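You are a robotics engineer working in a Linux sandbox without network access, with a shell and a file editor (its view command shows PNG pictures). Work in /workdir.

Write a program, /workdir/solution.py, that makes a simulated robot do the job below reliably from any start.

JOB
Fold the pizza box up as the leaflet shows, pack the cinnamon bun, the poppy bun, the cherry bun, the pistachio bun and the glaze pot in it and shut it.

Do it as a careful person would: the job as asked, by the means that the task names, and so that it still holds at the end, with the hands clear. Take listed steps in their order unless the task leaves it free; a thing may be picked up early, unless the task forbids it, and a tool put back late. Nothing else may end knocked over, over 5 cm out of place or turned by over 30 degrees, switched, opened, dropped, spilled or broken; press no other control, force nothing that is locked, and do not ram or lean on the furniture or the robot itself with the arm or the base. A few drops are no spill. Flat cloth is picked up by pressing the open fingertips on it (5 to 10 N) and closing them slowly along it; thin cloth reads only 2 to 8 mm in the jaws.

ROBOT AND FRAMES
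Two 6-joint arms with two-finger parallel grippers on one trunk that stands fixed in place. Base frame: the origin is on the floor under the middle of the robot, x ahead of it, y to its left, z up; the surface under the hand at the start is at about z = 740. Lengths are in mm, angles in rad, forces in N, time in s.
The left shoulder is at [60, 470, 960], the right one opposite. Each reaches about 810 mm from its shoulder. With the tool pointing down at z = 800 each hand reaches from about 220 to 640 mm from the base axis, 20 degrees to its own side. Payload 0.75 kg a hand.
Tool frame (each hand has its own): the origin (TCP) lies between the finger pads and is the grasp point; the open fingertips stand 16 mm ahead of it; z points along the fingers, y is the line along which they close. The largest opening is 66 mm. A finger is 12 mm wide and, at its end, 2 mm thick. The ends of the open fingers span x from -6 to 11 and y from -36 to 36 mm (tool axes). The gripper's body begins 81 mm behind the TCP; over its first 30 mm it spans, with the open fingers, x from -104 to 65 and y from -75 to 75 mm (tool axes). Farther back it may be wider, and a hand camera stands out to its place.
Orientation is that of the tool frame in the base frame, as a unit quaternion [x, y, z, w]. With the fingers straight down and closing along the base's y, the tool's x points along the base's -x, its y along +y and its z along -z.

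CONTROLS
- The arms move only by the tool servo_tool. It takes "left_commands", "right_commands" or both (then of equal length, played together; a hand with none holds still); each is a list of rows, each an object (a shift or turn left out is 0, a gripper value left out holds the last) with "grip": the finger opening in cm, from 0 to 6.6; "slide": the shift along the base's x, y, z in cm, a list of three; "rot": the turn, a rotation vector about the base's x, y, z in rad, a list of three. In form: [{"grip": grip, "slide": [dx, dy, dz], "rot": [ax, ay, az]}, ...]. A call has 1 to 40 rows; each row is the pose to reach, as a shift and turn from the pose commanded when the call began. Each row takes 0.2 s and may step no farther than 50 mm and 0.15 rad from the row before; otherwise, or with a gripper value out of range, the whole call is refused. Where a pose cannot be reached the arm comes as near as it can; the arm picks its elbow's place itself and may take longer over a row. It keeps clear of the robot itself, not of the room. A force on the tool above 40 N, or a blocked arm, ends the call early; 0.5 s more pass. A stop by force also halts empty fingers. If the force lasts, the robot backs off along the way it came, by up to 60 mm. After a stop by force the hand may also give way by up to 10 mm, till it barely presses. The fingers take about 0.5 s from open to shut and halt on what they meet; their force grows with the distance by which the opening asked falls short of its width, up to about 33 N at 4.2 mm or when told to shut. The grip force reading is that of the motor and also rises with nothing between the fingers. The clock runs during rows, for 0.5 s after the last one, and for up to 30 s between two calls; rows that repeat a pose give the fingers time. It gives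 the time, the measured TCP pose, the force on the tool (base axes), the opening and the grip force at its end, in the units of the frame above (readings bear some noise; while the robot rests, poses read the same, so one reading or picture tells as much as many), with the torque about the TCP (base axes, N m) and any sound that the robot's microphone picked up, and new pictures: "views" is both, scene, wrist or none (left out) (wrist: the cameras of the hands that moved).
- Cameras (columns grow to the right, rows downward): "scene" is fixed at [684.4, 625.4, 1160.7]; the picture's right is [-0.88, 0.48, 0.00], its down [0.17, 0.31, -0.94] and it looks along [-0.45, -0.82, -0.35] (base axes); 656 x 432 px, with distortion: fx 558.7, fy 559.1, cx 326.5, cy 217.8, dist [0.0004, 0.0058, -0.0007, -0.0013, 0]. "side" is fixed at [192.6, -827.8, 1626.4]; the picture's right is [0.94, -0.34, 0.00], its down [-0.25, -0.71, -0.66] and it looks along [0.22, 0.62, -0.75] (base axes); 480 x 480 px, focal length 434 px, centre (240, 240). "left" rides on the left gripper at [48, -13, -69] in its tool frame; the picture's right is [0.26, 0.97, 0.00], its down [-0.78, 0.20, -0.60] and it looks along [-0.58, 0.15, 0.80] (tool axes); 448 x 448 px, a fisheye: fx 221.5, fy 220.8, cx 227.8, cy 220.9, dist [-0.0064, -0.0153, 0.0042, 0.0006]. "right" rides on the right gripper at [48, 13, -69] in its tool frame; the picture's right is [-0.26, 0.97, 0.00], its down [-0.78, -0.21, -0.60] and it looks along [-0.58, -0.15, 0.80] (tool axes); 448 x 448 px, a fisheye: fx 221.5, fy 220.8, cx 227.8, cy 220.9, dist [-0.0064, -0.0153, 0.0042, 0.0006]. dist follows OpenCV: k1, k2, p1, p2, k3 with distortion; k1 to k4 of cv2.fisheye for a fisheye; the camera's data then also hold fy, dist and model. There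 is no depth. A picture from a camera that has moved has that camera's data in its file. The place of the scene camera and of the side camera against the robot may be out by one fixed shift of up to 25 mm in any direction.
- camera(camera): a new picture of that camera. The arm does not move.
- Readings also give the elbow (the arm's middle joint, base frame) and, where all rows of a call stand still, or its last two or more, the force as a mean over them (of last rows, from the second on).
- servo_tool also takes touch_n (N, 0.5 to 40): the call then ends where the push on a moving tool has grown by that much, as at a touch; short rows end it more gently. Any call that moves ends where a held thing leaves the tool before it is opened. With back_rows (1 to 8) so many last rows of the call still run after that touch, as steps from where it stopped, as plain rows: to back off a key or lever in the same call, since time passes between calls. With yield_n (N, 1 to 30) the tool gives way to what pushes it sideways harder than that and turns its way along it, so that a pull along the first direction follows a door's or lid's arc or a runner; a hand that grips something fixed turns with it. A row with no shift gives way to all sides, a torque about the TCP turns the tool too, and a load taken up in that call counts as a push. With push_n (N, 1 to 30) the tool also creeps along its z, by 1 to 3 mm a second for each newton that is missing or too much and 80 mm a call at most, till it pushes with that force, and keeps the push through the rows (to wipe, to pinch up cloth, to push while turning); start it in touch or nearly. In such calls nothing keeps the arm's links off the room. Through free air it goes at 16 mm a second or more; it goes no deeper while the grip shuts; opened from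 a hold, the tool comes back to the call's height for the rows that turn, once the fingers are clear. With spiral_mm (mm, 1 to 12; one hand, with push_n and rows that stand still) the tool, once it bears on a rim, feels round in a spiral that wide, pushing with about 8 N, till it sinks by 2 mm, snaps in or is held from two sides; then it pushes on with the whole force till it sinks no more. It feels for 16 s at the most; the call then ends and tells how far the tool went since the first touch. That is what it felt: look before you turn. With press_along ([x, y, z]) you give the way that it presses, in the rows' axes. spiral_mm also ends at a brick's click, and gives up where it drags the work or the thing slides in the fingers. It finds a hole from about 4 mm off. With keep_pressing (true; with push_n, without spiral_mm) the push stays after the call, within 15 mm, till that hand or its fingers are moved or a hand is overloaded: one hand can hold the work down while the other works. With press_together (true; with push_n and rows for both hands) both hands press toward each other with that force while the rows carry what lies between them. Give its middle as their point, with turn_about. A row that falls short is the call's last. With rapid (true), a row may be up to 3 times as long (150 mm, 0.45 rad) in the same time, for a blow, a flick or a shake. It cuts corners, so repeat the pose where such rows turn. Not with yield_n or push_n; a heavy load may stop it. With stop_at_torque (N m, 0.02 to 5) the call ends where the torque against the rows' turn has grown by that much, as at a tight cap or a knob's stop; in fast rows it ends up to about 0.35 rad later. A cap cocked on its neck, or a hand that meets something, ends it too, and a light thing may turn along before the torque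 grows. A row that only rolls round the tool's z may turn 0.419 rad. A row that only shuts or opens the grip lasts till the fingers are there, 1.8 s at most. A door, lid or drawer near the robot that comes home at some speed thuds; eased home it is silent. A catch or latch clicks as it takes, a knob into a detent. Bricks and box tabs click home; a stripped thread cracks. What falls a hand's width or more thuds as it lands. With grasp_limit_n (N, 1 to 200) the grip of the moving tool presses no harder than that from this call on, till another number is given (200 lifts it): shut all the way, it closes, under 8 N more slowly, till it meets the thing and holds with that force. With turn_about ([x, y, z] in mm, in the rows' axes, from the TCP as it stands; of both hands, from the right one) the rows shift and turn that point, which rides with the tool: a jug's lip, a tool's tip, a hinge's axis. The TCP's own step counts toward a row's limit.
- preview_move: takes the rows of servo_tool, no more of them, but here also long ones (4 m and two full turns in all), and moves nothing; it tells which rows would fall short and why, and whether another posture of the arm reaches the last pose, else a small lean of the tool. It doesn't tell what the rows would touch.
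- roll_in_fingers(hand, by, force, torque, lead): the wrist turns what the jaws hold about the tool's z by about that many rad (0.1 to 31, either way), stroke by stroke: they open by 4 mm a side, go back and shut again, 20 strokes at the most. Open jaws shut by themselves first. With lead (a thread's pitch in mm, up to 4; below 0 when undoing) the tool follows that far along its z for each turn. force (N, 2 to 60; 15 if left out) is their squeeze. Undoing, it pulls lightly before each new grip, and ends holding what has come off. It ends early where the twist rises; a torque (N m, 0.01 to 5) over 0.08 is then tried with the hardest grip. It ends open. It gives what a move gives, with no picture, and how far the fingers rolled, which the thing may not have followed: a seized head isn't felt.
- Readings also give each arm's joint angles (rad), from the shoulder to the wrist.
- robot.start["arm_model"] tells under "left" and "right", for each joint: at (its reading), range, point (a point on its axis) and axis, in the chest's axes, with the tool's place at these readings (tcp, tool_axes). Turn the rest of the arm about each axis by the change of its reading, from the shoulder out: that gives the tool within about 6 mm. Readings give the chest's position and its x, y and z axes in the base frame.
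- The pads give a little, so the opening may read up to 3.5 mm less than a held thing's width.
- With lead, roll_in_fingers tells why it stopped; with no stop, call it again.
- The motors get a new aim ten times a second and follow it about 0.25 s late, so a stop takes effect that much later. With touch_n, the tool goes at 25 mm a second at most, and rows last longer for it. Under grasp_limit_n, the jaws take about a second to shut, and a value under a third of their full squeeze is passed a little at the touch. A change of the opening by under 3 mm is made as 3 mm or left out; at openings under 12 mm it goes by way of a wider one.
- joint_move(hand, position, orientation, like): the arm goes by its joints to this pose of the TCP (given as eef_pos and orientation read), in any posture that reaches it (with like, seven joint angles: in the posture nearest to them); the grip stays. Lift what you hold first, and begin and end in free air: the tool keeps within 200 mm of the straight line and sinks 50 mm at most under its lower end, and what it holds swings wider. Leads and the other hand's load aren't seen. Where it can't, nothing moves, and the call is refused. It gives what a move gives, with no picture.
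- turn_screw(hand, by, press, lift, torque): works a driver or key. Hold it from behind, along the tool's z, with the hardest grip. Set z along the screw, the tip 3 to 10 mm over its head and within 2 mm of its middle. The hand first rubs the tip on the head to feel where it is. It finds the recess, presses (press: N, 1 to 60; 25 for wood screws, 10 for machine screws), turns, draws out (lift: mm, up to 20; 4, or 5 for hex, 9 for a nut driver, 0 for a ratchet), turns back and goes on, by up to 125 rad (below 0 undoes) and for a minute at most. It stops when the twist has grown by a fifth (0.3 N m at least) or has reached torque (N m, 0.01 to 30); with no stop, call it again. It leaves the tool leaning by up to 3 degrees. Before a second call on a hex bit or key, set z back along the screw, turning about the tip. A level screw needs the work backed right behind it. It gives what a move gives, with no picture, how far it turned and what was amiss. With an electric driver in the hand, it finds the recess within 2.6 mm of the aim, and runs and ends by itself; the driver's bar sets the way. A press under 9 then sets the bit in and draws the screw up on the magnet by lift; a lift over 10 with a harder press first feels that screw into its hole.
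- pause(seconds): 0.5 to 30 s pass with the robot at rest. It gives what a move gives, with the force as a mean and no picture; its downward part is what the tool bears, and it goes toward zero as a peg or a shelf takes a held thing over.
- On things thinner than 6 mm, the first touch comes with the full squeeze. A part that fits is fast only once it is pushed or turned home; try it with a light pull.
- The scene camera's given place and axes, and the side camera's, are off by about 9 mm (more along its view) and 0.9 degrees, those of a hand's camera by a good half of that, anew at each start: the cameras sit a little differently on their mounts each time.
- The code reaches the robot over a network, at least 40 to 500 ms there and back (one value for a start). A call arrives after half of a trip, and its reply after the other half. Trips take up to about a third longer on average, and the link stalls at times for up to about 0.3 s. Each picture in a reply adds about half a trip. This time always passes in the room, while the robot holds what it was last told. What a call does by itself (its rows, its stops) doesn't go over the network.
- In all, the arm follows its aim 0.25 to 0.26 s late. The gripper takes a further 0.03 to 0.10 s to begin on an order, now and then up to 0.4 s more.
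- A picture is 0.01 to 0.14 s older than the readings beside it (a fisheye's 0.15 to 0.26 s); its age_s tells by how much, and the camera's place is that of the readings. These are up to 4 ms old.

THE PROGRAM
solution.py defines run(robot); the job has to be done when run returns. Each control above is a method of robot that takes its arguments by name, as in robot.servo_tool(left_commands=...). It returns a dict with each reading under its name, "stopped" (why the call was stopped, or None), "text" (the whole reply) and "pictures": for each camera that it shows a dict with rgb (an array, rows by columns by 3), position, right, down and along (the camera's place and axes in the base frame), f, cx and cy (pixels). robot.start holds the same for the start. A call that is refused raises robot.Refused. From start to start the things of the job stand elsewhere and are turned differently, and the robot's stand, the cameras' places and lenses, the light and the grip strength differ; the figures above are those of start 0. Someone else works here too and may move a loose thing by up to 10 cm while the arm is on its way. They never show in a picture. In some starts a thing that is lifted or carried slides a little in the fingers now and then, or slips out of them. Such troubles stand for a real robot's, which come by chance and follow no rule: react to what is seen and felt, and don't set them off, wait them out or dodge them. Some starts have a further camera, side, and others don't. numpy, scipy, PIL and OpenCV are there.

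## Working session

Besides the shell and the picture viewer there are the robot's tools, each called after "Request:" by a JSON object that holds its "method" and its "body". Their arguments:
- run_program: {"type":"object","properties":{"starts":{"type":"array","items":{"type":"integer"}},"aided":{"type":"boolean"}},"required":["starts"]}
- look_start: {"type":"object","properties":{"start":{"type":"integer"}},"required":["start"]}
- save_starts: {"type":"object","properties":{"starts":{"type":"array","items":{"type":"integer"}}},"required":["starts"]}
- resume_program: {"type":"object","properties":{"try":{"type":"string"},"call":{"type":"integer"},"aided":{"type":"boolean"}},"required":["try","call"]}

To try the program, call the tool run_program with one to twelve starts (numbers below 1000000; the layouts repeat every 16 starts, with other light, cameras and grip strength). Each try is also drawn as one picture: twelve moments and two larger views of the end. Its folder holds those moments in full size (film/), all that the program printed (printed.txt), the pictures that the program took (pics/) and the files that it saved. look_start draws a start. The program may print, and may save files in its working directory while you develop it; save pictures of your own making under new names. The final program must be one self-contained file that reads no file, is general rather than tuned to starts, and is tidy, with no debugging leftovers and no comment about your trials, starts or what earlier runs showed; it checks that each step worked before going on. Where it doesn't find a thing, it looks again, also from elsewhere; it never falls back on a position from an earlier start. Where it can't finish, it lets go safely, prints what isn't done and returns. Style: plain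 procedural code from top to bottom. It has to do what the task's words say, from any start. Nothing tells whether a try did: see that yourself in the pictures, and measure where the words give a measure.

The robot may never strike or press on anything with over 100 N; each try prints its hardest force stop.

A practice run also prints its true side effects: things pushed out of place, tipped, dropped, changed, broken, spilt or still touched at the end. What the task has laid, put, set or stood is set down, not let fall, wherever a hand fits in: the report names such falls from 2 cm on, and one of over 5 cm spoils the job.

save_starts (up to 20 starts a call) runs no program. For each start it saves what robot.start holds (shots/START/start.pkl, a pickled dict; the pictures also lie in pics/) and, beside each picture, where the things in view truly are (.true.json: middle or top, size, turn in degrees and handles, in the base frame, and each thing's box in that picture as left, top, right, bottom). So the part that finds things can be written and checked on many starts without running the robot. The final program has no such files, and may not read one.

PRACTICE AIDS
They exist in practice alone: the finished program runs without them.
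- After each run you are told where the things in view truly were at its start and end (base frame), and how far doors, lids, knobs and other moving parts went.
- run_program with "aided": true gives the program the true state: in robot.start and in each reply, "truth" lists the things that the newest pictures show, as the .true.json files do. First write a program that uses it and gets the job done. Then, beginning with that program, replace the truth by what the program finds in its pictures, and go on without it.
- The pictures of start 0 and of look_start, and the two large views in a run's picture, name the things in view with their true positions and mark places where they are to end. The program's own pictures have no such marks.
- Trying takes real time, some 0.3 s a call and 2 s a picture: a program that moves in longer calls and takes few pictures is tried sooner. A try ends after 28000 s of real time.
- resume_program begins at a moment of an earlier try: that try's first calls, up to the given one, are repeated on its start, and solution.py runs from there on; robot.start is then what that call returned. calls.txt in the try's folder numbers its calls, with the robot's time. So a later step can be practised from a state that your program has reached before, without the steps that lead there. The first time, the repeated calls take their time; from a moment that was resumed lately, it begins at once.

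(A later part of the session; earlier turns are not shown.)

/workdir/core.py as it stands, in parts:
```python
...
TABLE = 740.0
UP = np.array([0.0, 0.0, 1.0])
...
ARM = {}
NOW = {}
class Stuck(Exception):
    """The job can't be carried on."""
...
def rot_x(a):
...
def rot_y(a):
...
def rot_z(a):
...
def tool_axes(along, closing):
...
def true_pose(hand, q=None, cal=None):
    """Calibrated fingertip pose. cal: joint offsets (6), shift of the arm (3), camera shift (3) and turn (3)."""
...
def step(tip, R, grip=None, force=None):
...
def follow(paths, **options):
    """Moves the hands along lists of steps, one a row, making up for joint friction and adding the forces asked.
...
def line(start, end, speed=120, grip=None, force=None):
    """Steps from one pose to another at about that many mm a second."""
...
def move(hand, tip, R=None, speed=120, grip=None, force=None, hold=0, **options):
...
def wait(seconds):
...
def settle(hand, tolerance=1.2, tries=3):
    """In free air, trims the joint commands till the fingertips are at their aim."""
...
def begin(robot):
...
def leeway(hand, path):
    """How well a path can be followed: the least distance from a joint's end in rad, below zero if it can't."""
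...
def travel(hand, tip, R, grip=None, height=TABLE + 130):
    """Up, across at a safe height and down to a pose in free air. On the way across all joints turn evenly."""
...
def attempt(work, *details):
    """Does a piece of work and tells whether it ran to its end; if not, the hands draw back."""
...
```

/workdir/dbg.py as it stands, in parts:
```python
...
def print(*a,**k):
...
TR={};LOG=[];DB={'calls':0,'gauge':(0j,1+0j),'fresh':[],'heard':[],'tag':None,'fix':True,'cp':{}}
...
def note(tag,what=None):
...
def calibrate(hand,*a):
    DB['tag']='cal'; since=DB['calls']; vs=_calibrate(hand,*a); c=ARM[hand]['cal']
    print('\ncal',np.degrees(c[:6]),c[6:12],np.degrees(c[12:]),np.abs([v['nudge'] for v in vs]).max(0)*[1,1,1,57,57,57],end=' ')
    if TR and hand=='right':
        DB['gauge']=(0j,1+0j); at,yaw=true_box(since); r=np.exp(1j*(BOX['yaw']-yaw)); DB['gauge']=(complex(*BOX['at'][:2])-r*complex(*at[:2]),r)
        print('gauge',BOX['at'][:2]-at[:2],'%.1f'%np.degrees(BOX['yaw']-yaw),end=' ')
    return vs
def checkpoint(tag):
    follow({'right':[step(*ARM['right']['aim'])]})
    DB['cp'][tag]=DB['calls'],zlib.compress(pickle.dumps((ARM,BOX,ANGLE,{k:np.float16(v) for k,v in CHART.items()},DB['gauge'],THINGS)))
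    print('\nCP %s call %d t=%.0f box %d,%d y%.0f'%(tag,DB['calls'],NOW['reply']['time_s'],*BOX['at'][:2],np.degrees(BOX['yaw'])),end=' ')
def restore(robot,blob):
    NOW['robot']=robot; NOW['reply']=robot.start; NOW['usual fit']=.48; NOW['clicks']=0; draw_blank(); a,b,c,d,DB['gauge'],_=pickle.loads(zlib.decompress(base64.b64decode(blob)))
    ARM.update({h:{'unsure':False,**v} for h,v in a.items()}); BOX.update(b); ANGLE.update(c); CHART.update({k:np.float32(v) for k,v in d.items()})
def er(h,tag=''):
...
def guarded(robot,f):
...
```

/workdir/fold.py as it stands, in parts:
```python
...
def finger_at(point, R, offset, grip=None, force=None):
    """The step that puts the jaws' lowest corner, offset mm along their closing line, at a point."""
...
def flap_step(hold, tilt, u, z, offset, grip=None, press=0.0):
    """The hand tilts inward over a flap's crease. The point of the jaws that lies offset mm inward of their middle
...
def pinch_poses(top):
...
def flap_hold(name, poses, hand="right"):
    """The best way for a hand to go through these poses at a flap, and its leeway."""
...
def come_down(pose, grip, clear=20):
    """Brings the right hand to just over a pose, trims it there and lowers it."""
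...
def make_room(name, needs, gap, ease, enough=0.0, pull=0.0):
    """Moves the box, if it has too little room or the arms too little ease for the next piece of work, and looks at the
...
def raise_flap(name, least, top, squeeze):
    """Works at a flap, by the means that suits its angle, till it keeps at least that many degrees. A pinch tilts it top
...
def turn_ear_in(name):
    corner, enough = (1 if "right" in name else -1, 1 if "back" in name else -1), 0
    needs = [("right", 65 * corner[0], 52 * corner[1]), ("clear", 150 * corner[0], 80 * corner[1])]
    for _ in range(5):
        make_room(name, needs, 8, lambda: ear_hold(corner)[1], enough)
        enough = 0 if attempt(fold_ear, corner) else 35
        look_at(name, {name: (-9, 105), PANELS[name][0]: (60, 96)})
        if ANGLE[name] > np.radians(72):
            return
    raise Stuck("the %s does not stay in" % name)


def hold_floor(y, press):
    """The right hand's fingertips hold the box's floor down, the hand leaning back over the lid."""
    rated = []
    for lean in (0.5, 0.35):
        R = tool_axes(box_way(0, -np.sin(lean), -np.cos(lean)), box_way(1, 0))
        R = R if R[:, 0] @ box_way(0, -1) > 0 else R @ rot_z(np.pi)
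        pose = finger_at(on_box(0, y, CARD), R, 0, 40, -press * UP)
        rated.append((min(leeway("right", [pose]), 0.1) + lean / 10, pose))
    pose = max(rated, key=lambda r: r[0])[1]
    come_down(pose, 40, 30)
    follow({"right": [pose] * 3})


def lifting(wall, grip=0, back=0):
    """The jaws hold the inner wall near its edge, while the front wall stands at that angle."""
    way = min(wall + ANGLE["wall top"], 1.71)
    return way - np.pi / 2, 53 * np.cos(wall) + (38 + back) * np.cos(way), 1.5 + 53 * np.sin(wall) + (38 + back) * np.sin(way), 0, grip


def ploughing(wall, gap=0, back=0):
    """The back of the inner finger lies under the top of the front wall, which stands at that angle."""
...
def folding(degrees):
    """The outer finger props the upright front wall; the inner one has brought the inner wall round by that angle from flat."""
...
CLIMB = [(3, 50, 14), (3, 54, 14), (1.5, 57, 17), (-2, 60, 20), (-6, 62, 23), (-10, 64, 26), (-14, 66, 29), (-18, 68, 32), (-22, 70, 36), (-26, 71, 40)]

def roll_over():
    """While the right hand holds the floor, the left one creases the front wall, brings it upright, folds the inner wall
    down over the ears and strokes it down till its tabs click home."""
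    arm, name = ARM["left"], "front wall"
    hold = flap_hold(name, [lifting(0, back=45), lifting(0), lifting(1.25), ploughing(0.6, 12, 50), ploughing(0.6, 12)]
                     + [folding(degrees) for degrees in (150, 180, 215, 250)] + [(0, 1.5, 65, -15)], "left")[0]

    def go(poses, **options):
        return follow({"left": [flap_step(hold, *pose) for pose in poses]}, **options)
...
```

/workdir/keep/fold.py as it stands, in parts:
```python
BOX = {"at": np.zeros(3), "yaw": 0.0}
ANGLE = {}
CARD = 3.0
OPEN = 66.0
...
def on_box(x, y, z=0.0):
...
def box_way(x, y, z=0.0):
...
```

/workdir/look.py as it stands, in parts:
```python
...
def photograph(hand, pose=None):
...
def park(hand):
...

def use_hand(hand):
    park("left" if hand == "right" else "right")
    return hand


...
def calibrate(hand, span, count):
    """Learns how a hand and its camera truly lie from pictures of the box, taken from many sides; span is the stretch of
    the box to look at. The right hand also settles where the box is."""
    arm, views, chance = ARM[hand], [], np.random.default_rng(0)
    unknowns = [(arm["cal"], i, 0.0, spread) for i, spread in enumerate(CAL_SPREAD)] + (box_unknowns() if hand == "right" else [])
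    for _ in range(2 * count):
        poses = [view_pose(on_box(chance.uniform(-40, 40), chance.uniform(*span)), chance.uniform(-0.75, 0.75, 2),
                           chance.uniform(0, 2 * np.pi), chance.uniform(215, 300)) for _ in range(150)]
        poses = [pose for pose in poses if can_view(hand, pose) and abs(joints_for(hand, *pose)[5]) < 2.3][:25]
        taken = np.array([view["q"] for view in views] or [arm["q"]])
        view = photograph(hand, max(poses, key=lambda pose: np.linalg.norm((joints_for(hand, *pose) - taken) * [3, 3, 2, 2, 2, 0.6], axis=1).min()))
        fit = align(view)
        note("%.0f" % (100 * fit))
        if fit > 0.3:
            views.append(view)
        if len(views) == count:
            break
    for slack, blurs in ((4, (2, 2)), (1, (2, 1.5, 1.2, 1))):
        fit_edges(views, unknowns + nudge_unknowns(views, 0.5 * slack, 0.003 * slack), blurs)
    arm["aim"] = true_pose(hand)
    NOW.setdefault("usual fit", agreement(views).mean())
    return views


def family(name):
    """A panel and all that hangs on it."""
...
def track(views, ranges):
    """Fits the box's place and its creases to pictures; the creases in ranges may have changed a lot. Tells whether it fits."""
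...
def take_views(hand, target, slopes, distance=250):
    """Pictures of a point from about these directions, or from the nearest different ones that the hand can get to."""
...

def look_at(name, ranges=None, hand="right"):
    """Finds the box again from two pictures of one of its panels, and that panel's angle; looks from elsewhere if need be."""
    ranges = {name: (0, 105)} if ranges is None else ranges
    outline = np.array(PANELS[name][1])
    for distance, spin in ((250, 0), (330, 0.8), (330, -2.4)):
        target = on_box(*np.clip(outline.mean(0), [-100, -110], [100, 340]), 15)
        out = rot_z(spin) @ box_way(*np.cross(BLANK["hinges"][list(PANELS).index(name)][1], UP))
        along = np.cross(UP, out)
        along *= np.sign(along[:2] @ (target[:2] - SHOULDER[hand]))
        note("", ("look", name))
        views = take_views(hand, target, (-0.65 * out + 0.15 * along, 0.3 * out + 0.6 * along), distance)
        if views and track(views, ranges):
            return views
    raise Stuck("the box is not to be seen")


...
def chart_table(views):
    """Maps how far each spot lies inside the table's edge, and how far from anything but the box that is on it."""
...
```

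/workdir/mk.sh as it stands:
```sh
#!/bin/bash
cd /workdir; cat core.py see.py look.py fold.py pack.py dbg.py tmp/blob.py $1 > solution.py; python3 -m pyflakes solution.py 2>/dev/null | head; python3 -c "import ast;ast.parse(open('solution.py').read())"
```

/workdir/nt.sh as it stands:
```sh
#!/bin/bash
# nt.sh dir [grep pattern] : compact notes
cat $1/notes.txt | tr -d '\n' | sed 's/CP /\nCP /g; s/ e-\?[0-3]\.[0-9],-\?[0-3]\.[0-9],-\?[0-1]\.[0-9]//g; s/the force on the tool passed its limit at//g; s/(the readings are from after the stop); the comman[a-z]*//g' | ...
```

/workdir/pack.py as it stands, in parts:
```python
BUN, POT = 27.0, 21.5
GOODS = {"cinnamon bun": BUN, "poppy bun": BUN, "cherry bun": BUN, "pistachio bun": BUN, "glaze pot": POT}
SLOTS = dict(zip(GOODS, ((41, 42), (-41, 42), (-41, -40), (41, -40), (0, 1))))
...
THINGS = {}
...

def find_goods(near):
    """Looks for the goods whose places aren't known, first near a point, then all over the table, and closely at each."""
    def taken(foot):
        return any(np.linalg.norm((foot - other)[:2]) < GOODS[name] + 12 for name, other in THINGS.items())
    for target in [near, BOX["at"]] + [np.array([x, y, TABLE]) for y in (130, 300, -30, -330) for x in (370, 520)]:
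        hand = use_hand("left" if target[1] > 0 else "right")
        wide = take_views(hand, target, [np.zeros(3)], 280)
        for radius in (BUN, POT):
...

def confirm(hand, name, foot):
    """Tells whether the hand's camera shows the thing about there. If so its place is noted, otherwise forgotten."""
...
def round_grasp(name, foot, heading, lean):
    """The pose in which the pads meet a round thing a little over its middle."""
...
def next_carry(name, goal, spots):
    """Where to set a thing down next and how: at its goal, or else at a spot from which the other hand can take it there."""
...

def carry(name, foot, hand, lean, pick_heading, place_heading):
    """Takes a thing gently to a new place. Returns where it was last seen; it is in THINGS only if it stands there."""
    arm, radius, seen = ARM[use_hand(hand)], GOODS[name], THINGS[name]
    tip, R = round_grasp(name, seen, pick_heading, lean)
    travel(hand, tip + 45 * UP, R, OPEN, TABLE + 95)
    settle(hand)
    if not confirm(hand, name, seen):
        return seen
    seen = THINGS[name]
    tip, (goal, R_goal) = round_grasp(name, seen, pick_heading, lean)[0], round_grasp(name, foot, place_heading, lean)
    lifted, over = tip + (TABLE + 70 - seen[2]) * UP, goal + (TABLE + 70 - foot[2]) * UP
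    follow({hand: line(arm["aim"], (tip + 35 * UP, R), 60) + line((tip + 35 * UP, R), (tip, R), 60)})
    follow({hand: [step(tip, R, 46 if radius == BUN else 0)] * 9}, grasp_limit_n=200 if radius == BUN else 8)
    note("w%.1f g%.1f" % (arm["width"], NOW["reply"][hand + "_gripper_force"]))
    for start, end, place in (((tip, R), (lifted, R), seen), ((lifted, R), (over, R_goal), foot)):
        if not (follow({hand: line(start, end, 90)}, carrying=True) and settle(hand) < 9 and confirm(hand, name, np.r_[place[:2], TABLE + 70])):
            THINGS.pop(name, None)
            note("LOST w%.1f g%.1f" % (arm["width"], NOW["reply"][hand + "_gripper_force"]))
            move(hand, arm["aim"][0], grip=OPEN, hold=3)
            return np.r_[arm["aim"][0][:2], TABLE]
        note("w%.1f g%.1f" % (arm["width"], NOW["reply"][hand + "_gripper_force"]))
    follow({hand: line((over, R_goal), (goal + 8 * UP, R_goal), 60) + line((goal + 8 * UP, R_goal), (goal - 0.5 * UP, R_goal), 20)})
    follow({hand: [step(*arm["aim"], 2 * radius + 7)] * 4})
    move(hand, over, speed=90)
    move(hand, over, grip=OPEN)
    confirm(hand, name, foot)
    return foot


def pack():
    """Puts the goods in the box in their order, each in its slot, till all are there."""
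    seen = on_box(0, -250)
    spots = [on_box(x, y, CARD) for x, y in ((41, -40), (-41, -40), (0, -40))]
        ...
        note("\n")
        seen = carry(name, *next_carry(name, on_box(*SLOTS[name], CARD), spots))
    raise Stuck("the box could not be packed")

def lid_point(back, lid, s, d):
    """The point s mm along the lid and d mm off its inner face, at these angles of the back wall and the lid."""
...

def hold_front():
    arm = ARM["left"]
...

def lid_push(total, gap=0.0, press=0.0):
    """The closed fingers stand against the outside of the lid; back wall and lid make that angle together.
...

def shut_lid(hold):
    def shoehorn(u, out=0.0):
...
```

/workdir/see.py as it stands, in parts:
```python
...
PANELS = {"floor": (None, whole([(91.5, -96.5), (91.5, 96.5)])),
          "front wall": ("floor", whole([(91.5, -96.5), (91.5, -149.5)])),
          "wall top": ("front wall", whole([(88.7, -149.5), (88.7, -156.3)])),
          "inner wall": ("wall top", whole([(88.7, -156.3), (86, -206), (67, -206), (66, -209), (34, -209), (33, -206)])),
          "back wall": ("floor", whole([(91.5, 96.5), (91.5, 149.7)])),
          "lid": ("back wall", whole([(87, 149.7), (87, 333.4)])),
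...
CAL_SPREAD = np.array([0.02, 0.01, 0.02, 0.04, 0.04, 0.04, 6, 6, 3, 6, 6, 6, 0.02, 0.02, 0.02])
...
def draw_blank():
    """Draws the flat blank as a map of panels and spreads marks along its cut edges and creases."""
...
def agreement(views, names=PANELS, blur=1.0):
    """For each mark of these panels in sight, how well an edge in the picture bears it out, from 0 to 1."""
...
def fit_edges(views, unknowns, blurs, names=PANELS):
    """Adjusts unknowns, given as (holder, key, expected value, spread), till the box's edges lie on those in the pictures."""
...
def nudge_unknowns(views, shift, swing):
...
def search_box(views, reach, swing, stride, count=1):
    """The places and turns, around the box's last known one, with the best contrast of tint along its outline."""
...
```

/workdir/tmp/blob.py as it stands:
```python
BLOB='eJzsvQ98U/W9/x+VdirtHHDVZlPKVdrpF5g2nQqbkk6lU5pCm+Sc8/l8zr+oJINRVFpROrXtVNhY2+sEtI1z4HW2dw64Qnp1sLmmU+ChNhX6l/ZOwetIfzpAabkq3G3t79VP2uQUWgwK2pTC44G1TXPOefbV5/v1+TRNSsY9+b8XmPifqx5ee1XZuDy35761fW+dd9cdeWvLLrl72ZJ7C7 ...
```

```bash
cd /workdir; python3 - <<'E'
def sub(s,a,b,n=1):
    assert s.count(a)>=1,a
    return s.replace(a,b,n)
s=open('fold.py').read()
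s=sub(s,'''    for _ in range(5):
        make_room(name, needs, 8,''','''    look_at(name, {name: (-9, 30)})
    for _ in range(5):
        make_room(name, needs, 8,''')
a=s.index('def hold_floor'); b=s.index('def lifting')
s=s[:a]+'''def floor_hold():
    """The step in which the right hand's fingertips hold the box's floor down, leaning back over the lid, and its leeway."""
    rated = []
    for lean in (0.5, 0.35):
        R = tool_axes(box_way(0, -np.sin(lean), -np.cos(lean)), box_way(1, 0))
        pose = finger_at(on_box(0, 5, CARD), R if R[:, 0] @ box_way(0, -1) > 0 else R @ rot_z(np.pi), 0, 40, -18 * UP)
        rated.append((pose, leeway("right", [pose])))
    return max(rated, key=lambda hold: min(hold[1], 0.1))


'''+s[b:]
a=s.index('def roll_over')
s=s[:a]+'''def roll_hold():
    return flap_hold("front wall", [lifting(0, back=45), lifting(0), lifting(1.25), ploughing(0.6, 12, 50), ploughing(0.6, 12)]
                     + [folding(degrees) for degrees in (150, 180, 215, 250)] + [(0, 1.5, 65, -15)], "left")


def left_through(hold, poses, **options):
    follow({"left": [flap_step(hold, *pose) for pose in poses]}, **options)


def left_to(hold, over, pose, grip):
    travel("left", *flap_step(hold, *over)[:2], grip, TABLE + 130)
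    settle("left")
    move("left", flap_step(hold, *pose)[0], speed=60)


def crease_front(hold):
    """Takes the inner wall, which stands up from the front wall, and lifts that far enough to keep a slope."""
    arm, angle = ARM["left"], ANGLE["front wall"]
    left_to(hold, lifting(angle, back=45), lifting(angle), 34)
    left_through(hold, [lifting(angle)] * 5, grasp_limit_n=200)
    note("w%.1f" % arm["width"], "roll")
    if not 0.8 < arm["width"] < 4:
        raise Hindered
    left_through(hold, [lifting(wall) for wall in np.linspace(angle, 1.25, 20)])
    wait(5)
    note("", "roll")
    left_through(hold, [lifting(wall) for wall in np.linspace(1.25, 0.7, 7)])
    ANGLE["front wall"] = 0.6
    move("left", arm["aim"][0], grip=34, hold=2)
    move("left", arm["aim"][0] - 40 * arm["aim"][1][:, 2])
    note("", "roll")


def fold_inner_wall(hold):
    """Pushes the front wall upright, climbs over it with one finger and folds the inner wall down over the ears."""
    angle = ANGLE["front wall"]
    left_to(hold, ploughing(angle, 12, 50), ploughing(angle, 8), 14)
    path = [ploughing(wall) for wall in np.linspace(angle, np.pi / 2, 12)]
    path += [(-0.8, u, z, width / 2, width, 0) for u, z, width in CLIMB] + [folding(degrees) for degrees in range(150, 251, 5)]
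    for i in range(0, len(path), 4):
        left_through(hold, path[i:i + 4], grasp_limit_n=200)
        note("F%.0f:" % NOW["reply"]["left_force"][2], "roll")


def stroke_home(hold):
    """Closes the fingers on the double wall and strokes it down, harder each time, till its tabs click into the floor."""
    arm = ARM["left"]
    for squeeze in (9, 12, 15):
        for width in (18, 15, 12, 9, 7, 7):
            left_through(hold, [(0, 1.5, 16, -max(width, arm["width"] - 2) / 2, min(width, arm["width"]) - 2, 3)] * 3, grasp_limit_n=200)
            note("w%.1f g%.0f:" % (arm["width"], NOW["reply"]["left_gripper_force"]), "roll")
            if arm["width"] < 10:
                break
        left_through(hold, [(0, 1.5, 16, -4.5, 0, 3)] * 3 + [(0, 1.5, z, -4.5, 0, 2 * squeeze) for z in (16, 14, 12, 10, 8, 8)], grasp_limit_n=squeeze)
        note("S w%.1f z%.1f F%.0f " % (arm["width"], true_pose("left")[0][2] - TABLE, NOW["reply"]["left_force"][2]), "roll")
        left_through(hold, [(0, 1.5, 9, -width / 2, width, 2) for width in (9, 14, 14, 18, 22)])
        note("", "heard")
        if NOW["clicks"] >= 2:
            break
    left_through(hold, [(0, 1.5, 12, -13, 30)] * 2 + [(0, 1.5, z, -11, 30) for z in (30, 48, 66)])


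def roll_over():
    """The right hand holds the floor down while the left one does what is left to do at the front wall."""
    hold, pose = roll_hold()[0], floor_hold()[0]
    come_down(pose, 40, 30)
    follow({"right": [pose] * 3})
    if ANGLE["front wall"] < np.radians(25):
        crease_front(hold)
    if ANGLE["front wall"] < np.radians(80):
        fold_inner_wall(hold)
    else:
        left_to(hold, (0, 1.5, 75, -12), (0, 1.5, 16, -12), 36)
    stroke_home(hold)
    move("right", ARM["right"]["aim"][0] + 90 * UP)


def calibrate_left():
    """Calibrates the left hand against the box, which has to stay where the right hand saw it."""
    for _ in range(3):
        before = BOX["at"].copy()
        good = calibrate(use_hand("left"), (-120, 0), 12)
        look_at("front wall", {})
        if good and np.linalg.norm(BOX["at"] - before) < 6:
            return
    raise Stuck("the left hand's camera can't be made to agree with the right one's")


def lock_front():
    needs = [("left", 50, -96.5), ("clear", 50, -160), ("clear", 0, -160), ("right", 0, 5)]
    NOW["clicks"] = 0
    for tries in range(4):
        make_room("front wall", needs, 0, lambda: min(roll_hold()[1], floor_hold()[1]), 20)
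        if tries == 0:
            calibrate_left()
            checkpoint("roll2")
        attempt(roll_over)
        if NOW["clicks"] >= 2:
            ANGLE.update({name: np.pi / 2 for name in PANELS if "front" in name or "side" in name or name in family("wall top")})
        look_at("front wall", {"front wall": (0, 96), "wall top": (40, 105), "inner wall": (0, 105)} if NOW["clicks"] < 2 else {"front wall": (40, 96)})
        if NOW["clicks"] >= 2 and ANGLE["front wall"] > np.radians(82):
            return
    raise Stuck("the front wall's tabs don't click home")
'''
open('fold.py','w').write(s)

s=open('look.py').read()
s=sub(s,'def look_at(name, ranges=None, hand="right"):','def look_at(name, ranges=None, busy=False):')
s=sub(s,'''looks from elsewhere if need be."""
''','''looks from elsewhere if need be.
    The left hand makes way unless it is busy."""
    hand = "right" if busy else use_hand("right")
''')
s=sub(s,'''    The right hand also settles where the box is."""''','''XX''') if 0 else s
s=sub(s,'''The right hand also settles where the box is."""
    arm, views, chance = ARM[hand], [], np.random.default_rng(0)
''','''The right hand also settles where the box is. Returns the pictures, or none if they disagree."""
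    arm, views, chance = ARM[hand], [], np.random.default_rng(0)
''')
s=sub(s,'''    for slack, blurs in ((4, (2, 2)), (1, (2, 1.5, 1.2, 1))):
        fit_edges(views, unknowns + nudge_unknowns(views, 0.5 * slack, 0.003 * slack), blurs)
    arm["aim"] = true_pose(hand)
    NOW.setdefault("usual fit", agreement(views).mean())
    return views
''','''    if len(views) < count:
        return []
    alone = np.array([agreement([view]).mean() for view in views])
    for slack, blurs in ((4, (2, 2)), (1, (2, 1.5, 1.2, 1))):
        fit_edges(views, unknowns + nudge_unknowns(views, 0.5 * slack, 0.003 * slack), blurs)
    together = np.array([agreement([view]).mean() for view in views]) / alone
    note("\\n%s" % np.round(100 * np.sort(together)[:5]))
    if (together < 0.75).sum() > 2 or (np.abs(arm["cal"]) > 5 * CAL_SPREAD).any():
        arm["cal"][:], views = 0, []
    arm["aim"] = true_pose(hand)
    return views
''')
s+='''

def find_box():
    """Finds the flat blank, calibrates the right hand against it and charts the table."""
    hand, down = use_hand("right"), tool_axes(-UP, (0, 1, 0)) @ rot_y(-0.1)
    for middle in (-200, -120, -280, -200):
        survey = [photograph(hand, (np.array([400, y, TABLE + 290]), down @ rot_x(roll))) for y, roll in ((-450, 0.1), (-130, -0.35), (middle, 0))]
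        BOX.update(at=np.array([420.0, middle + 50, TABLE]), yaw=np.pi)
        BOX.update(search_box(survey[2:], 220, np.pi, 14)[0])
        views = calibrate(hand, (-100, 250), 13)
        if views:
            NOW["usual fit"] = agreement(views).mean()
            return chart_table(survey + views)
    raise Stuck("the blank is not to be seen")
'''
open('look.py','w').write(s)

s=open('pack.py').read()
a=s.index('def use_hand'); b=s.index('def find_goods'); s=s[:a]+s[b:]
a=s.index('def carry('); b=s.index('def pack()')
s=s[:a]+'''def carry(name, foot, hand, lean, pick_heading, place_heading):
    """Takes a thing gently to a new place. Afterwards it is among THINGS only if it is seen to stand there."""
    arm, radius = ARM[use_hand(hand)], GOODS[name]

    def lower(tip, heights):
        for height in heights:
            move(hand, tip + height * UP, speed=50)
            settle(hand, 1.5, 2)
    tip, R = round_grasp(name, THINGS[name], pick_heading, lean)
    travel(hand, tip + 45 * UP, R, OPEN, TABLE + 95)
    settle(hand)
    if not confirm(hand, name, THINGS[name]):
        return
    stand = THINGS.pop(name)
    tip, (goal, R_goal) = round_grasp(name, stand, pick_heading, lean)[0], round_grasp(name, foot, place_heading, lean)
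    lifted, over = tip + (TABLE + 70 - stand[2]) * UP, goal + (TABLE + 70 - foot[2]) * UP
    lower(tip, (20, 0))
    follow({hand: [step(tip, R, 46 if radius == BUN else 0)] * 9}, grasp_limit_n=200 if radius == BUN else 8)
    note("w%.1f g%.1f" % (arm["width"], NOW["reply"][hand + "_gripper_force"]))
    if not 34 < arm["width"] < 50:
        raise Hindered
    follow({hand: line((tip, R), (lifted, R), 70) + line((lifted, R), (over, R_goal), 100)}, carrying=True)
    settle(hand)
    lower(goal, (28, 8))
    move(hand, goal - 0.5 * UP, speed=20)
    follow({hand: [step(*arm["aim"], 2 * radius + 7)] * 4})
    move(hand, over, speed=90)
    move(hand, over, grip=OPEN)
    confirm(hand, name, foot)


'''+s[b:]
s=sub(s,'''        seen = carry(name, *next_carry(name, on_box(*SLOTS[name], CARD), spots))
''','''        seen = THINGS[name]
        attempt(carry, name, *next_carry(name, on_box(*SLOTS[name], CARD), spots))
''')
a=s.index('def hold_front'); b=s.index('def lid_push')
s=s[:a]+'''def shoehorn(share, out=0.0):
    """The jaws round the front wall lean outward, so that the back of the inner finger guides the lid's flap in."""
    width = 11 + 5.5 * share
    return -0.55 * share, 1.8 + 0.52 * out, 44 - 3 * share + 0.85 * out, -width / 2, width


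def front_hold():
    return flap_hold("front wall", [(0, -3.4, 100, 0), (0, -3.4, 37, 0), shoehorn(1), shoehorn(1, 50)], "left")


def lid_lift():
    """The steps by which the right hand, holding a wing, swings lid and back wall up, and their leeway."""
    def plan(side):
        inward, path = ANGLE["right wing" if side > 0 else "left wing"] - np.pi / 2, []
        for back in np.radians(np.arange(0, 73, 4)):
            tilt = 0.28 * back
            across = box_way(side * np.cos(inward), -np.sin(inward) * np.sin(back), np.sin(inward) * np.cos(back))
            along = box_way(0, np.sin(tilt), -np.cos(tilt))
            R = tool_axes(along - across * (along @ across), across)
            R = R if R[:, 0] @ box_way(0, 1) > 0 else R @ rot_z(np.pi)
            path.append(step(lid_point(back, 0, 115, 32) + box_way(side * (87 - 32 * np.sin(inward)), 0) + R @ [-3.5, 0, 8], R, 0))
        return path, leeway("right", path)
    return max((plan(side) for side in (1, -1)), key=lambda rated: rated[1])


def crease_back_wall():
    """Takes a wing lightly, so that it can turn between the fingers, and swings the lid up; it keeps a slope afterwards."""
    path = lid_lift()[0]
    come_down(path[0], 30, 35)
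    follow({"right": path[:1] * 7 + path}, grasp_limit_n=8)
    note('lift', 'lid')
    wait(5)
    follow({"right": path[::-1][:10]})
    move("right", ARM["right"]["aim"][0], grip=25, hold=3)
    move("right", ARM["right"]["aim"][0] + 75 * UP)
    ANGLE["back wall"] = 0.37


'''+s[b:]
a=s.index('def shut_lid')
s=s[:a]+'''def lid_ease():
    return min(front_hold()[1], lid_lift()[1], leeway("right", [lid_push(total, 10) for total in np.linspace(0.3, np.pi, 8)]))


def swing_lid():
    """The left hand holds the front wall and then guides the flap in, while the right one pushes the lid over from behind."""
    hold, gripping = front_hold()[0], (0, -3.4, 37, 0)
    use_hand("left")
    left_to(hold, (0, -3.4, 75, 0), gripping, 30)
    left_through(hold, [gripping + (0,)] * 5 + [gripping + (0, 5)] * 2, grasp_limit_n=200)
    if not 5 < ARM["left"]["width"] < 14:
        raise Hindered
    if ANGLE["back wall"] < 0.2:
        crease_back_wall()
        look_at("lid", {"back wall": (0, 60), "lid": (-9, 20)}, True)
    start = ANGLE["back wall"] + ANGLE["lid"]
    if start < 0.2:
        raise Hindered
    tip, R = lid_push(start, 10)[:2]
    behind = tip + box_way(0, 45, 0)
    travel("right", behind, R, 0, behind[2] + 90)
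    move("right", tip, speed=60)
    follow({"right": [lid_push(total) for total in np.linspace(start, np.radians(118), 34)]})
    note('118', 'lid')
    left_through(hold, [gripping] * 2 + [gripping + (11,)] * 3 + [shoehorn(share) for share in np.linspace(0, 1, 8)] + [shoehorn(1)] * 2)
    for low, high in ((118, 135), (135, 145), (145, 155), (155, 163), (163, 172)):
        follow({"right": [lid_push(total) for total in np.radians(np.linspace(low, high, 7)[1:])]})
        note(str(high), 'lid')
    follow({"right": [lid_push(np.radians(172), press=5)] * 3})
    left_through(hold, [shoehorn(1, out) for out in (0.1, 5, 10, 20, 35, 50)])
    note('out', 'lid')


def shut_lid():
    if ANGLE["lid"] < np.radians(66):
        swing_lid()
    else:
        come_down(lid_push(np.radians(172)), 0, 70)
    follow({"right": [lid_push(total, press=5) for total in np.radians(np.linspace(172, 180, 6))] + [lid_push(np.pi, press=10)] * 3})
    note('press', 'lid')
    wait(6)
    move("right", ARM["right"]["aim"][0] + 30 * UP, speed=30)
    note('off', 'lid')
    move("right", ARM["right"]["aim"][0] + 100 * UP, speed=80)


def close_box():
    needs = [("clear", x, -125) for x in (-90, 0, 90)]
    look_at("front wall", {})
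    for _ in range(4):
        if ANGLE["back wall"] < 0.2:
            make_room("front wall", needs, 5, lid_ease, -15)
        attempt(shut_lid)
        hand, sprung = use_hand("right"), dict(ANGLE)
        ANGLE.update({name: np.pi / 2 for name in PANELS if name != "floor"})
        note("", ("look", "floor"))
        if not track(take_views(hand, on_box(0, -40, 50), (box_way(0.7, -0.3), box_way(-0.7, -0.3))), {"lid": (66, 93)}):
            ANGLE.update(sprung)
            look_at("lid", {"back wall": (0, 75), "lid": (-6, 60)})
        if ANGLE["lid"] > np.radians(86):
            return
    raise Stuck("the lid does not stay shut")
'''
open('pack.py','w').write(s)
s=open('dbg.py').read()
s=s.replace("def checkpoint(tag):\n    follow({'right':[step(*ARM['right']['aim'])]})","def checkpoint(tag):\n    wait(0.5)")
s=s.replace("    if TR and hand=='right':","    if TR and hand=='right' and vs:").replace("np.abs([v['nudge'] for v in vs]).max(0)*[1,1,1,57,57,57],","")
s=s.replace("DB['gauge'],THINGS)))","DB['gauge'],NOW['usual fit'])))").replace("DB['gauge'],_=pickle","DB['gauge'],u=pickle")
s=s.replace("    ARM.update({h:{'unsure'","    NOW['usual fit']=u or .48; ARM.update({h:{'unsure'")
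open('dbg.py','w').write(s)
E
cat > tmp/full.py <<'E'
DB['fix']=False
def stage1(robot):
    begin(robot); draw_blank(); DB['tag']='survey'; find_box(); checkpoint('sides')
    raise_flap('right side',80,52,11); raise_flap('left side',80,52,11); checkpoint('ears')
    for n in ('right front ear','left front ear','left back ear','right back ear'): turn_ear_in(n)
    checkpoint('V'); raise_flap('wall top',52,15,6); checkpoint('roll'); stage2()
def stage2():
    lock_front(); checkpoint('wings'); stage4()
def stage4():
    raise_flap('flap',77,52,11)
    for n in ('right wing','left wing'): raise_flap(n,86,57,11)
    make_room('front wall',[('clear',x,-118) for x in (-90,0,90)],5,lid_ease,1000,0.3); checkpoint('pack'); stage5()
def stage5():
    DB['tag']='pack'; pack(); checkpoint('lid'); stage6()
def stage6():
    close_box(); park('right'); note('END','lid')
def run(robot): guarded(robot,stage1)
E
python3 res.py 070_start19 lid; cat tmp/full.py > tmp/r.py; cat >> tmp/r.py <<'E'
def go(robot):
    restore(robot,BLOB); use_hand('right')
    for n in ('right wing','left wing'):
        look_at(n); make_room(n,[],5,lambda:flap_hold(n,pinch_poses(1.0))[1],-20); print(flap_hold(n,pinch_poses(1.0))); attempt(pinch_over,n,np.radians(57)); look_at(n)
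    make_room('front wall',[('clear',x,-118) for x in (-90,0,90)],5,lid_ease,1000,0.3); checkpoint('lid'); stage6()
def run(robot): guarded(robot,go)
E
./mk.sh tmp/r.py
```

```text
{'sides': 63, 'ears': 189, 'V': 288, 'roll': 364, 'roll2': 423, 'wings': 477, 'pack': 674, 'lid': 838}
```

Request:
{"method": "resume_program", "body": {"try": "070_start19", "call": 838, "aided": true}}

```text
start 19: the program ran to its end; ended at 1648 s after 7 calls; force stops 0; side effects: bun pistachio was dropped, not set down; picture: runs/072_start19/film.png
truly, at the start (base frame, mm): pizza box middle [392.0, -210.0, 741.0], turned -167.0 degrees; cinnamon bun middle [327.0, 106.0, 762.0]; pizza box inside top [392.0, -212.0, 743.0], turned -167.0 degrees; poppy bun middle [328.0, 196.0, 762.0]; cherry bun middle [418.0, 105.0, 762.0]; pistachio bun middle [418.0, 195.0, 762.0]; glaze pot middle [507.0, 105.0, 764.0], turned -90.0 degrees; dark serving board middle [418.0, 150.0, 745.0], turned -90.0 degrees; pizza box front wall middle [364.0, -90.0, 741.0], turned to -0.0 degrees (shut 90.0, open 0.0); pizza box right front ear middle [249.0, -118.0, 741.0], turned to -0.0 degrees (shut 90.0, open 0.0); pizza box wall top middle [357.0, -61.0, 741.0], turned to -0.0 degrees (shut 90.0, open 0.0); pizza box right side middle [277.0, -237.0, 741.0], turned to 0.0 degrees (shut 90.0, open 0.0); pizza box inner wall middle [350.0, -33.0, 741.0], turned to 0.0 degrees (shut 90.0, open 0.0); pizza box left front ear middle [479.0, -64.0, 741.0], turned to -0.0 degrees (shut 90.0, open 0.0); pizza box left side middle [507.0, -183.0, 741.0], turned to 0.0 degrees (shut 90.0, open 0.0); pizza box back wall middle [420.0, -330.0, 741.0], turned to -0.0 degrees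 (shut 90.0, open 0.0)
truly, at the end (base frame, mm): pizza box middle [308.0, -58.0, 741.0], turned -180.0 degrees; cinnamon bun middle [267.0, -97.0, 755.0]; pizza box inside top [308.0, -60.0, 743.0], turned -180.0 degrees; poppy bun middle [348.0, -97.0, 755.0]; cherry bun middle [346.0, -18.0, 755.0]; pistachio bun middle [265.0, -16.0, 755.0]; glaze pot middle [302.0, -56.0, 757.0], turned 134.0 degrees; pizza box lid flap middle [310.0, -393.0, 763.0], turned to 83.6 degrees (shut 90.0, open 0.0); pizza box right lid wing middle [220.0, -303.0, 762.0], turned to 83.2 degrees (shut 90.0, open 0.0); pizza box lid middle [310.0, -299.0, 741.0], turned to -0.0 degrees (shut 90.0, open 0.0); pizza box left lid wing middle [399.0, -302.0, 762.0], turned to 83.9 degrees (shut 90.0, open 0.0); pizza box back wall middle [309.0, -181.0, 741.0], turned to 0.0 degrees (shut 90.0, open 0.0); pizza box right back ear middle [247.0, -154.0, 767.0], turned to 85.2 degrees (shut 90.0, open 0.0); pizza box left back ear middle [370.0, -154.0, 767.0], turned to 84.1 degrees (shut 90.0, open 0.0); dark serving board middle [418.0, 150.0, 745.0], turned -90.0 degrees; pizza box right side middle [217.0, -59.0, 768.0], turned to 91.1 degrees (shut 90.0, open 0.0)
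truly, parts that move: pizza box front wall turns from 90 (shut) to 0 (open) degrees: -0 at the start, -0.1 to 91.5 on the way, 89.6 at the end; pizza box right front ear turns from 90 (shut) to 0 (open) degrees: -0 at the start, -10.8 to 145.9 on the way, 89.6 at the end; pizza box wall top turns from 90 (shut) to 0 (open) degrees: -0 at the start, -0 to 97.9 on the way, 80.7 at the end; pizza box right side turns from 90 (shut) to 0 (open) degrees: 0 at the start, 0 to 141.3 on the way, 91.1 at the end; pizza box inner wall turns from 90 (shut) to 0 (open) degrees: 0 at the start, -3.5 to 108.3 on the way, 98.4 at the end; pizza box left front ear turns from 90 (shut) to 0 (open) degrees: -0 at the start, -10.9 to 141.9 on the way, 89.6 at the end; pizza box left side turns from 90 (shut) to 0 (open) degrees: 0 at the start, 0 to 141.3 on the way, 91.4 at the end; pizza box back wall turns from 90 (shut) to 0 (open) degrees: -0 at the start, -0.2 to 0.1 on the way, 0 at the end
```

```bash
cd /workdir; ./nt.sh runs/072*
```

```text
; make_room(n,[],5,lambda:flap_hold(n,pinch_poses(1.0))[1],-20); print(flap_hold(n,pinch_poses(1.0))); attempt(pinch_over,n,np.radians(57)); look_at(n)    ~~~~~~~^^^  File "solution.py", line 683, in look_at    if views and track(views, ranges):                 ~~~~~^^^^^^^^^^^^^^^  File "solution.py", line 1556, in track    ok=_track(views,ranges,*a,**k); LOG[-1].update(ranges=ranges,nviews=len(views),since=DB.get('since',0))  File "solution.py", line 641, in track    fits.append((agreement(views).mean() / NOW["usual fit"], len(fits), dict(BOX), dict(ANGLE)))                 ~~~~~~~~~~~~~~~~~~~~~~~~^~~~~~~~~~~~~~~~~~TypeError: unsupported operand type(s) for /: 'float' and 'dict'
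```

```bash
cd /workdir && ls && wc -l core.py see.py look.py fold.py pack.py dbg.py && cat mk.sh && cat tmp/r.py && cat tmp/full.py
```

```text
cal1.py
cal1_lib.py
cal2.py
cam.py
core.py
dbg.py
fit0.py
fold.py
keep
kin.py
lib0.py
look.py
mk.sh
mont.py
nt.sh
off.py
pack.py
pics
plot.py
pm.py
pr.sh
res.py
rnd.py
runs
see.py
shots
solution.py
start0
tmp
  317 core.py
  216 see.py
  194 look.py
  436 fold.py
  332 pack.py
   98 dbg.py
 1593 total
#!/bin/bash
cd /workdir; cat core.py see.py look.py fold.py pack.py dbg.py tmp/blob.py $1 > solution.py; python3 -m pyflakes solution.py 2>/dev/null | head; python3 -c "import ast;ast.parse(open('solution.py').read())"
DB['fix']=False
def stage1(robot):
    begin(robot); draw_blank(); DB['tag']='survey'; find_box(); checkpoint('sides')
    raise_flap('right side',80,52,11); raise_flap('left side',80,52,11); checkpoint('ears')
    for n in ('right front ear','left front ear','left back ear','right back ear'): turn_ear_in(n)
    checkpoint('V'); raise_flap('wall top',52,15,6); checkpoint('roll'); stage2()
def stage2():
    lock_front(); checkpoint('wings'); stage4()
def stage4():
    raise_flap('flap',77,52,11)
    for n in ('right wing','left wing'): raise_flap(n,86,57,11)
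    make_room('front wall',[('clear',x,-118) for x in (-90,0,90)],5,lid_ease,1000,0.3); checkpoint('pack'); stage5()
def stage5():
    DB['tag']='pack'; pack(); checkpoint('lid'); stage6()
def stage6():
    close_box(); park('right'); note('END','lid')
def run(robot): guarded(robot,stage1)
def go(robot):
    restore(robot,BLOB); use_hand('right')
    for n in ('right wing','left wing'):
        look_at(n); make_room(n,[],5,lambda:flap_hold(n,pinch_poses(1.0))[1],-20); print(flap_hold(n,pinch_poses(1.0))); attempt(pinch_over,n,np.radians(57)); look_at(n)
    make_room('front wall',[('clear',x,-118) for x in (-90,0,90)],5,lid_ease,1000,0.3); checkpoint('lid'); stage6()
def run(robot): guarded(robot,go)
DB['fix']=False
def stage1(robot):
    begin(robot); draw_blank(); DB['tag']='survey'; find_box(); checkpoint('sides')
    raise_flap('right side',80,52,11); raise_flap('left side',80,52,11); checkpoint('ears')
    for n in ('right front ear','left front ear','left back ear','right back ear'): turn_ear_in(n)
    checkpoint('V'); raise_flap('wall top',52,15,6); checkpoint('roll'); stage2()
def stage2():
    lock_front(); checkpoint('wings'); stage4()
def stage4():
    raise_flap('flap',77,52,11)
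    for n in ('right wing','left wing'): raise_flap(n,86,57,11)
    make_room('front wall',[('clear',x,-118) for x in (-90,0,90)],5,lid_ease,1000,0.3); checkpoint('pack'); stage5()
def stage5():
    DB['tag']='pack'; pack(); checkpoint('lid'); stage6()
def stage6():
    close_box(); park('right'); note('END','lid')
def run(robot): guarded(robot,stage1)
```

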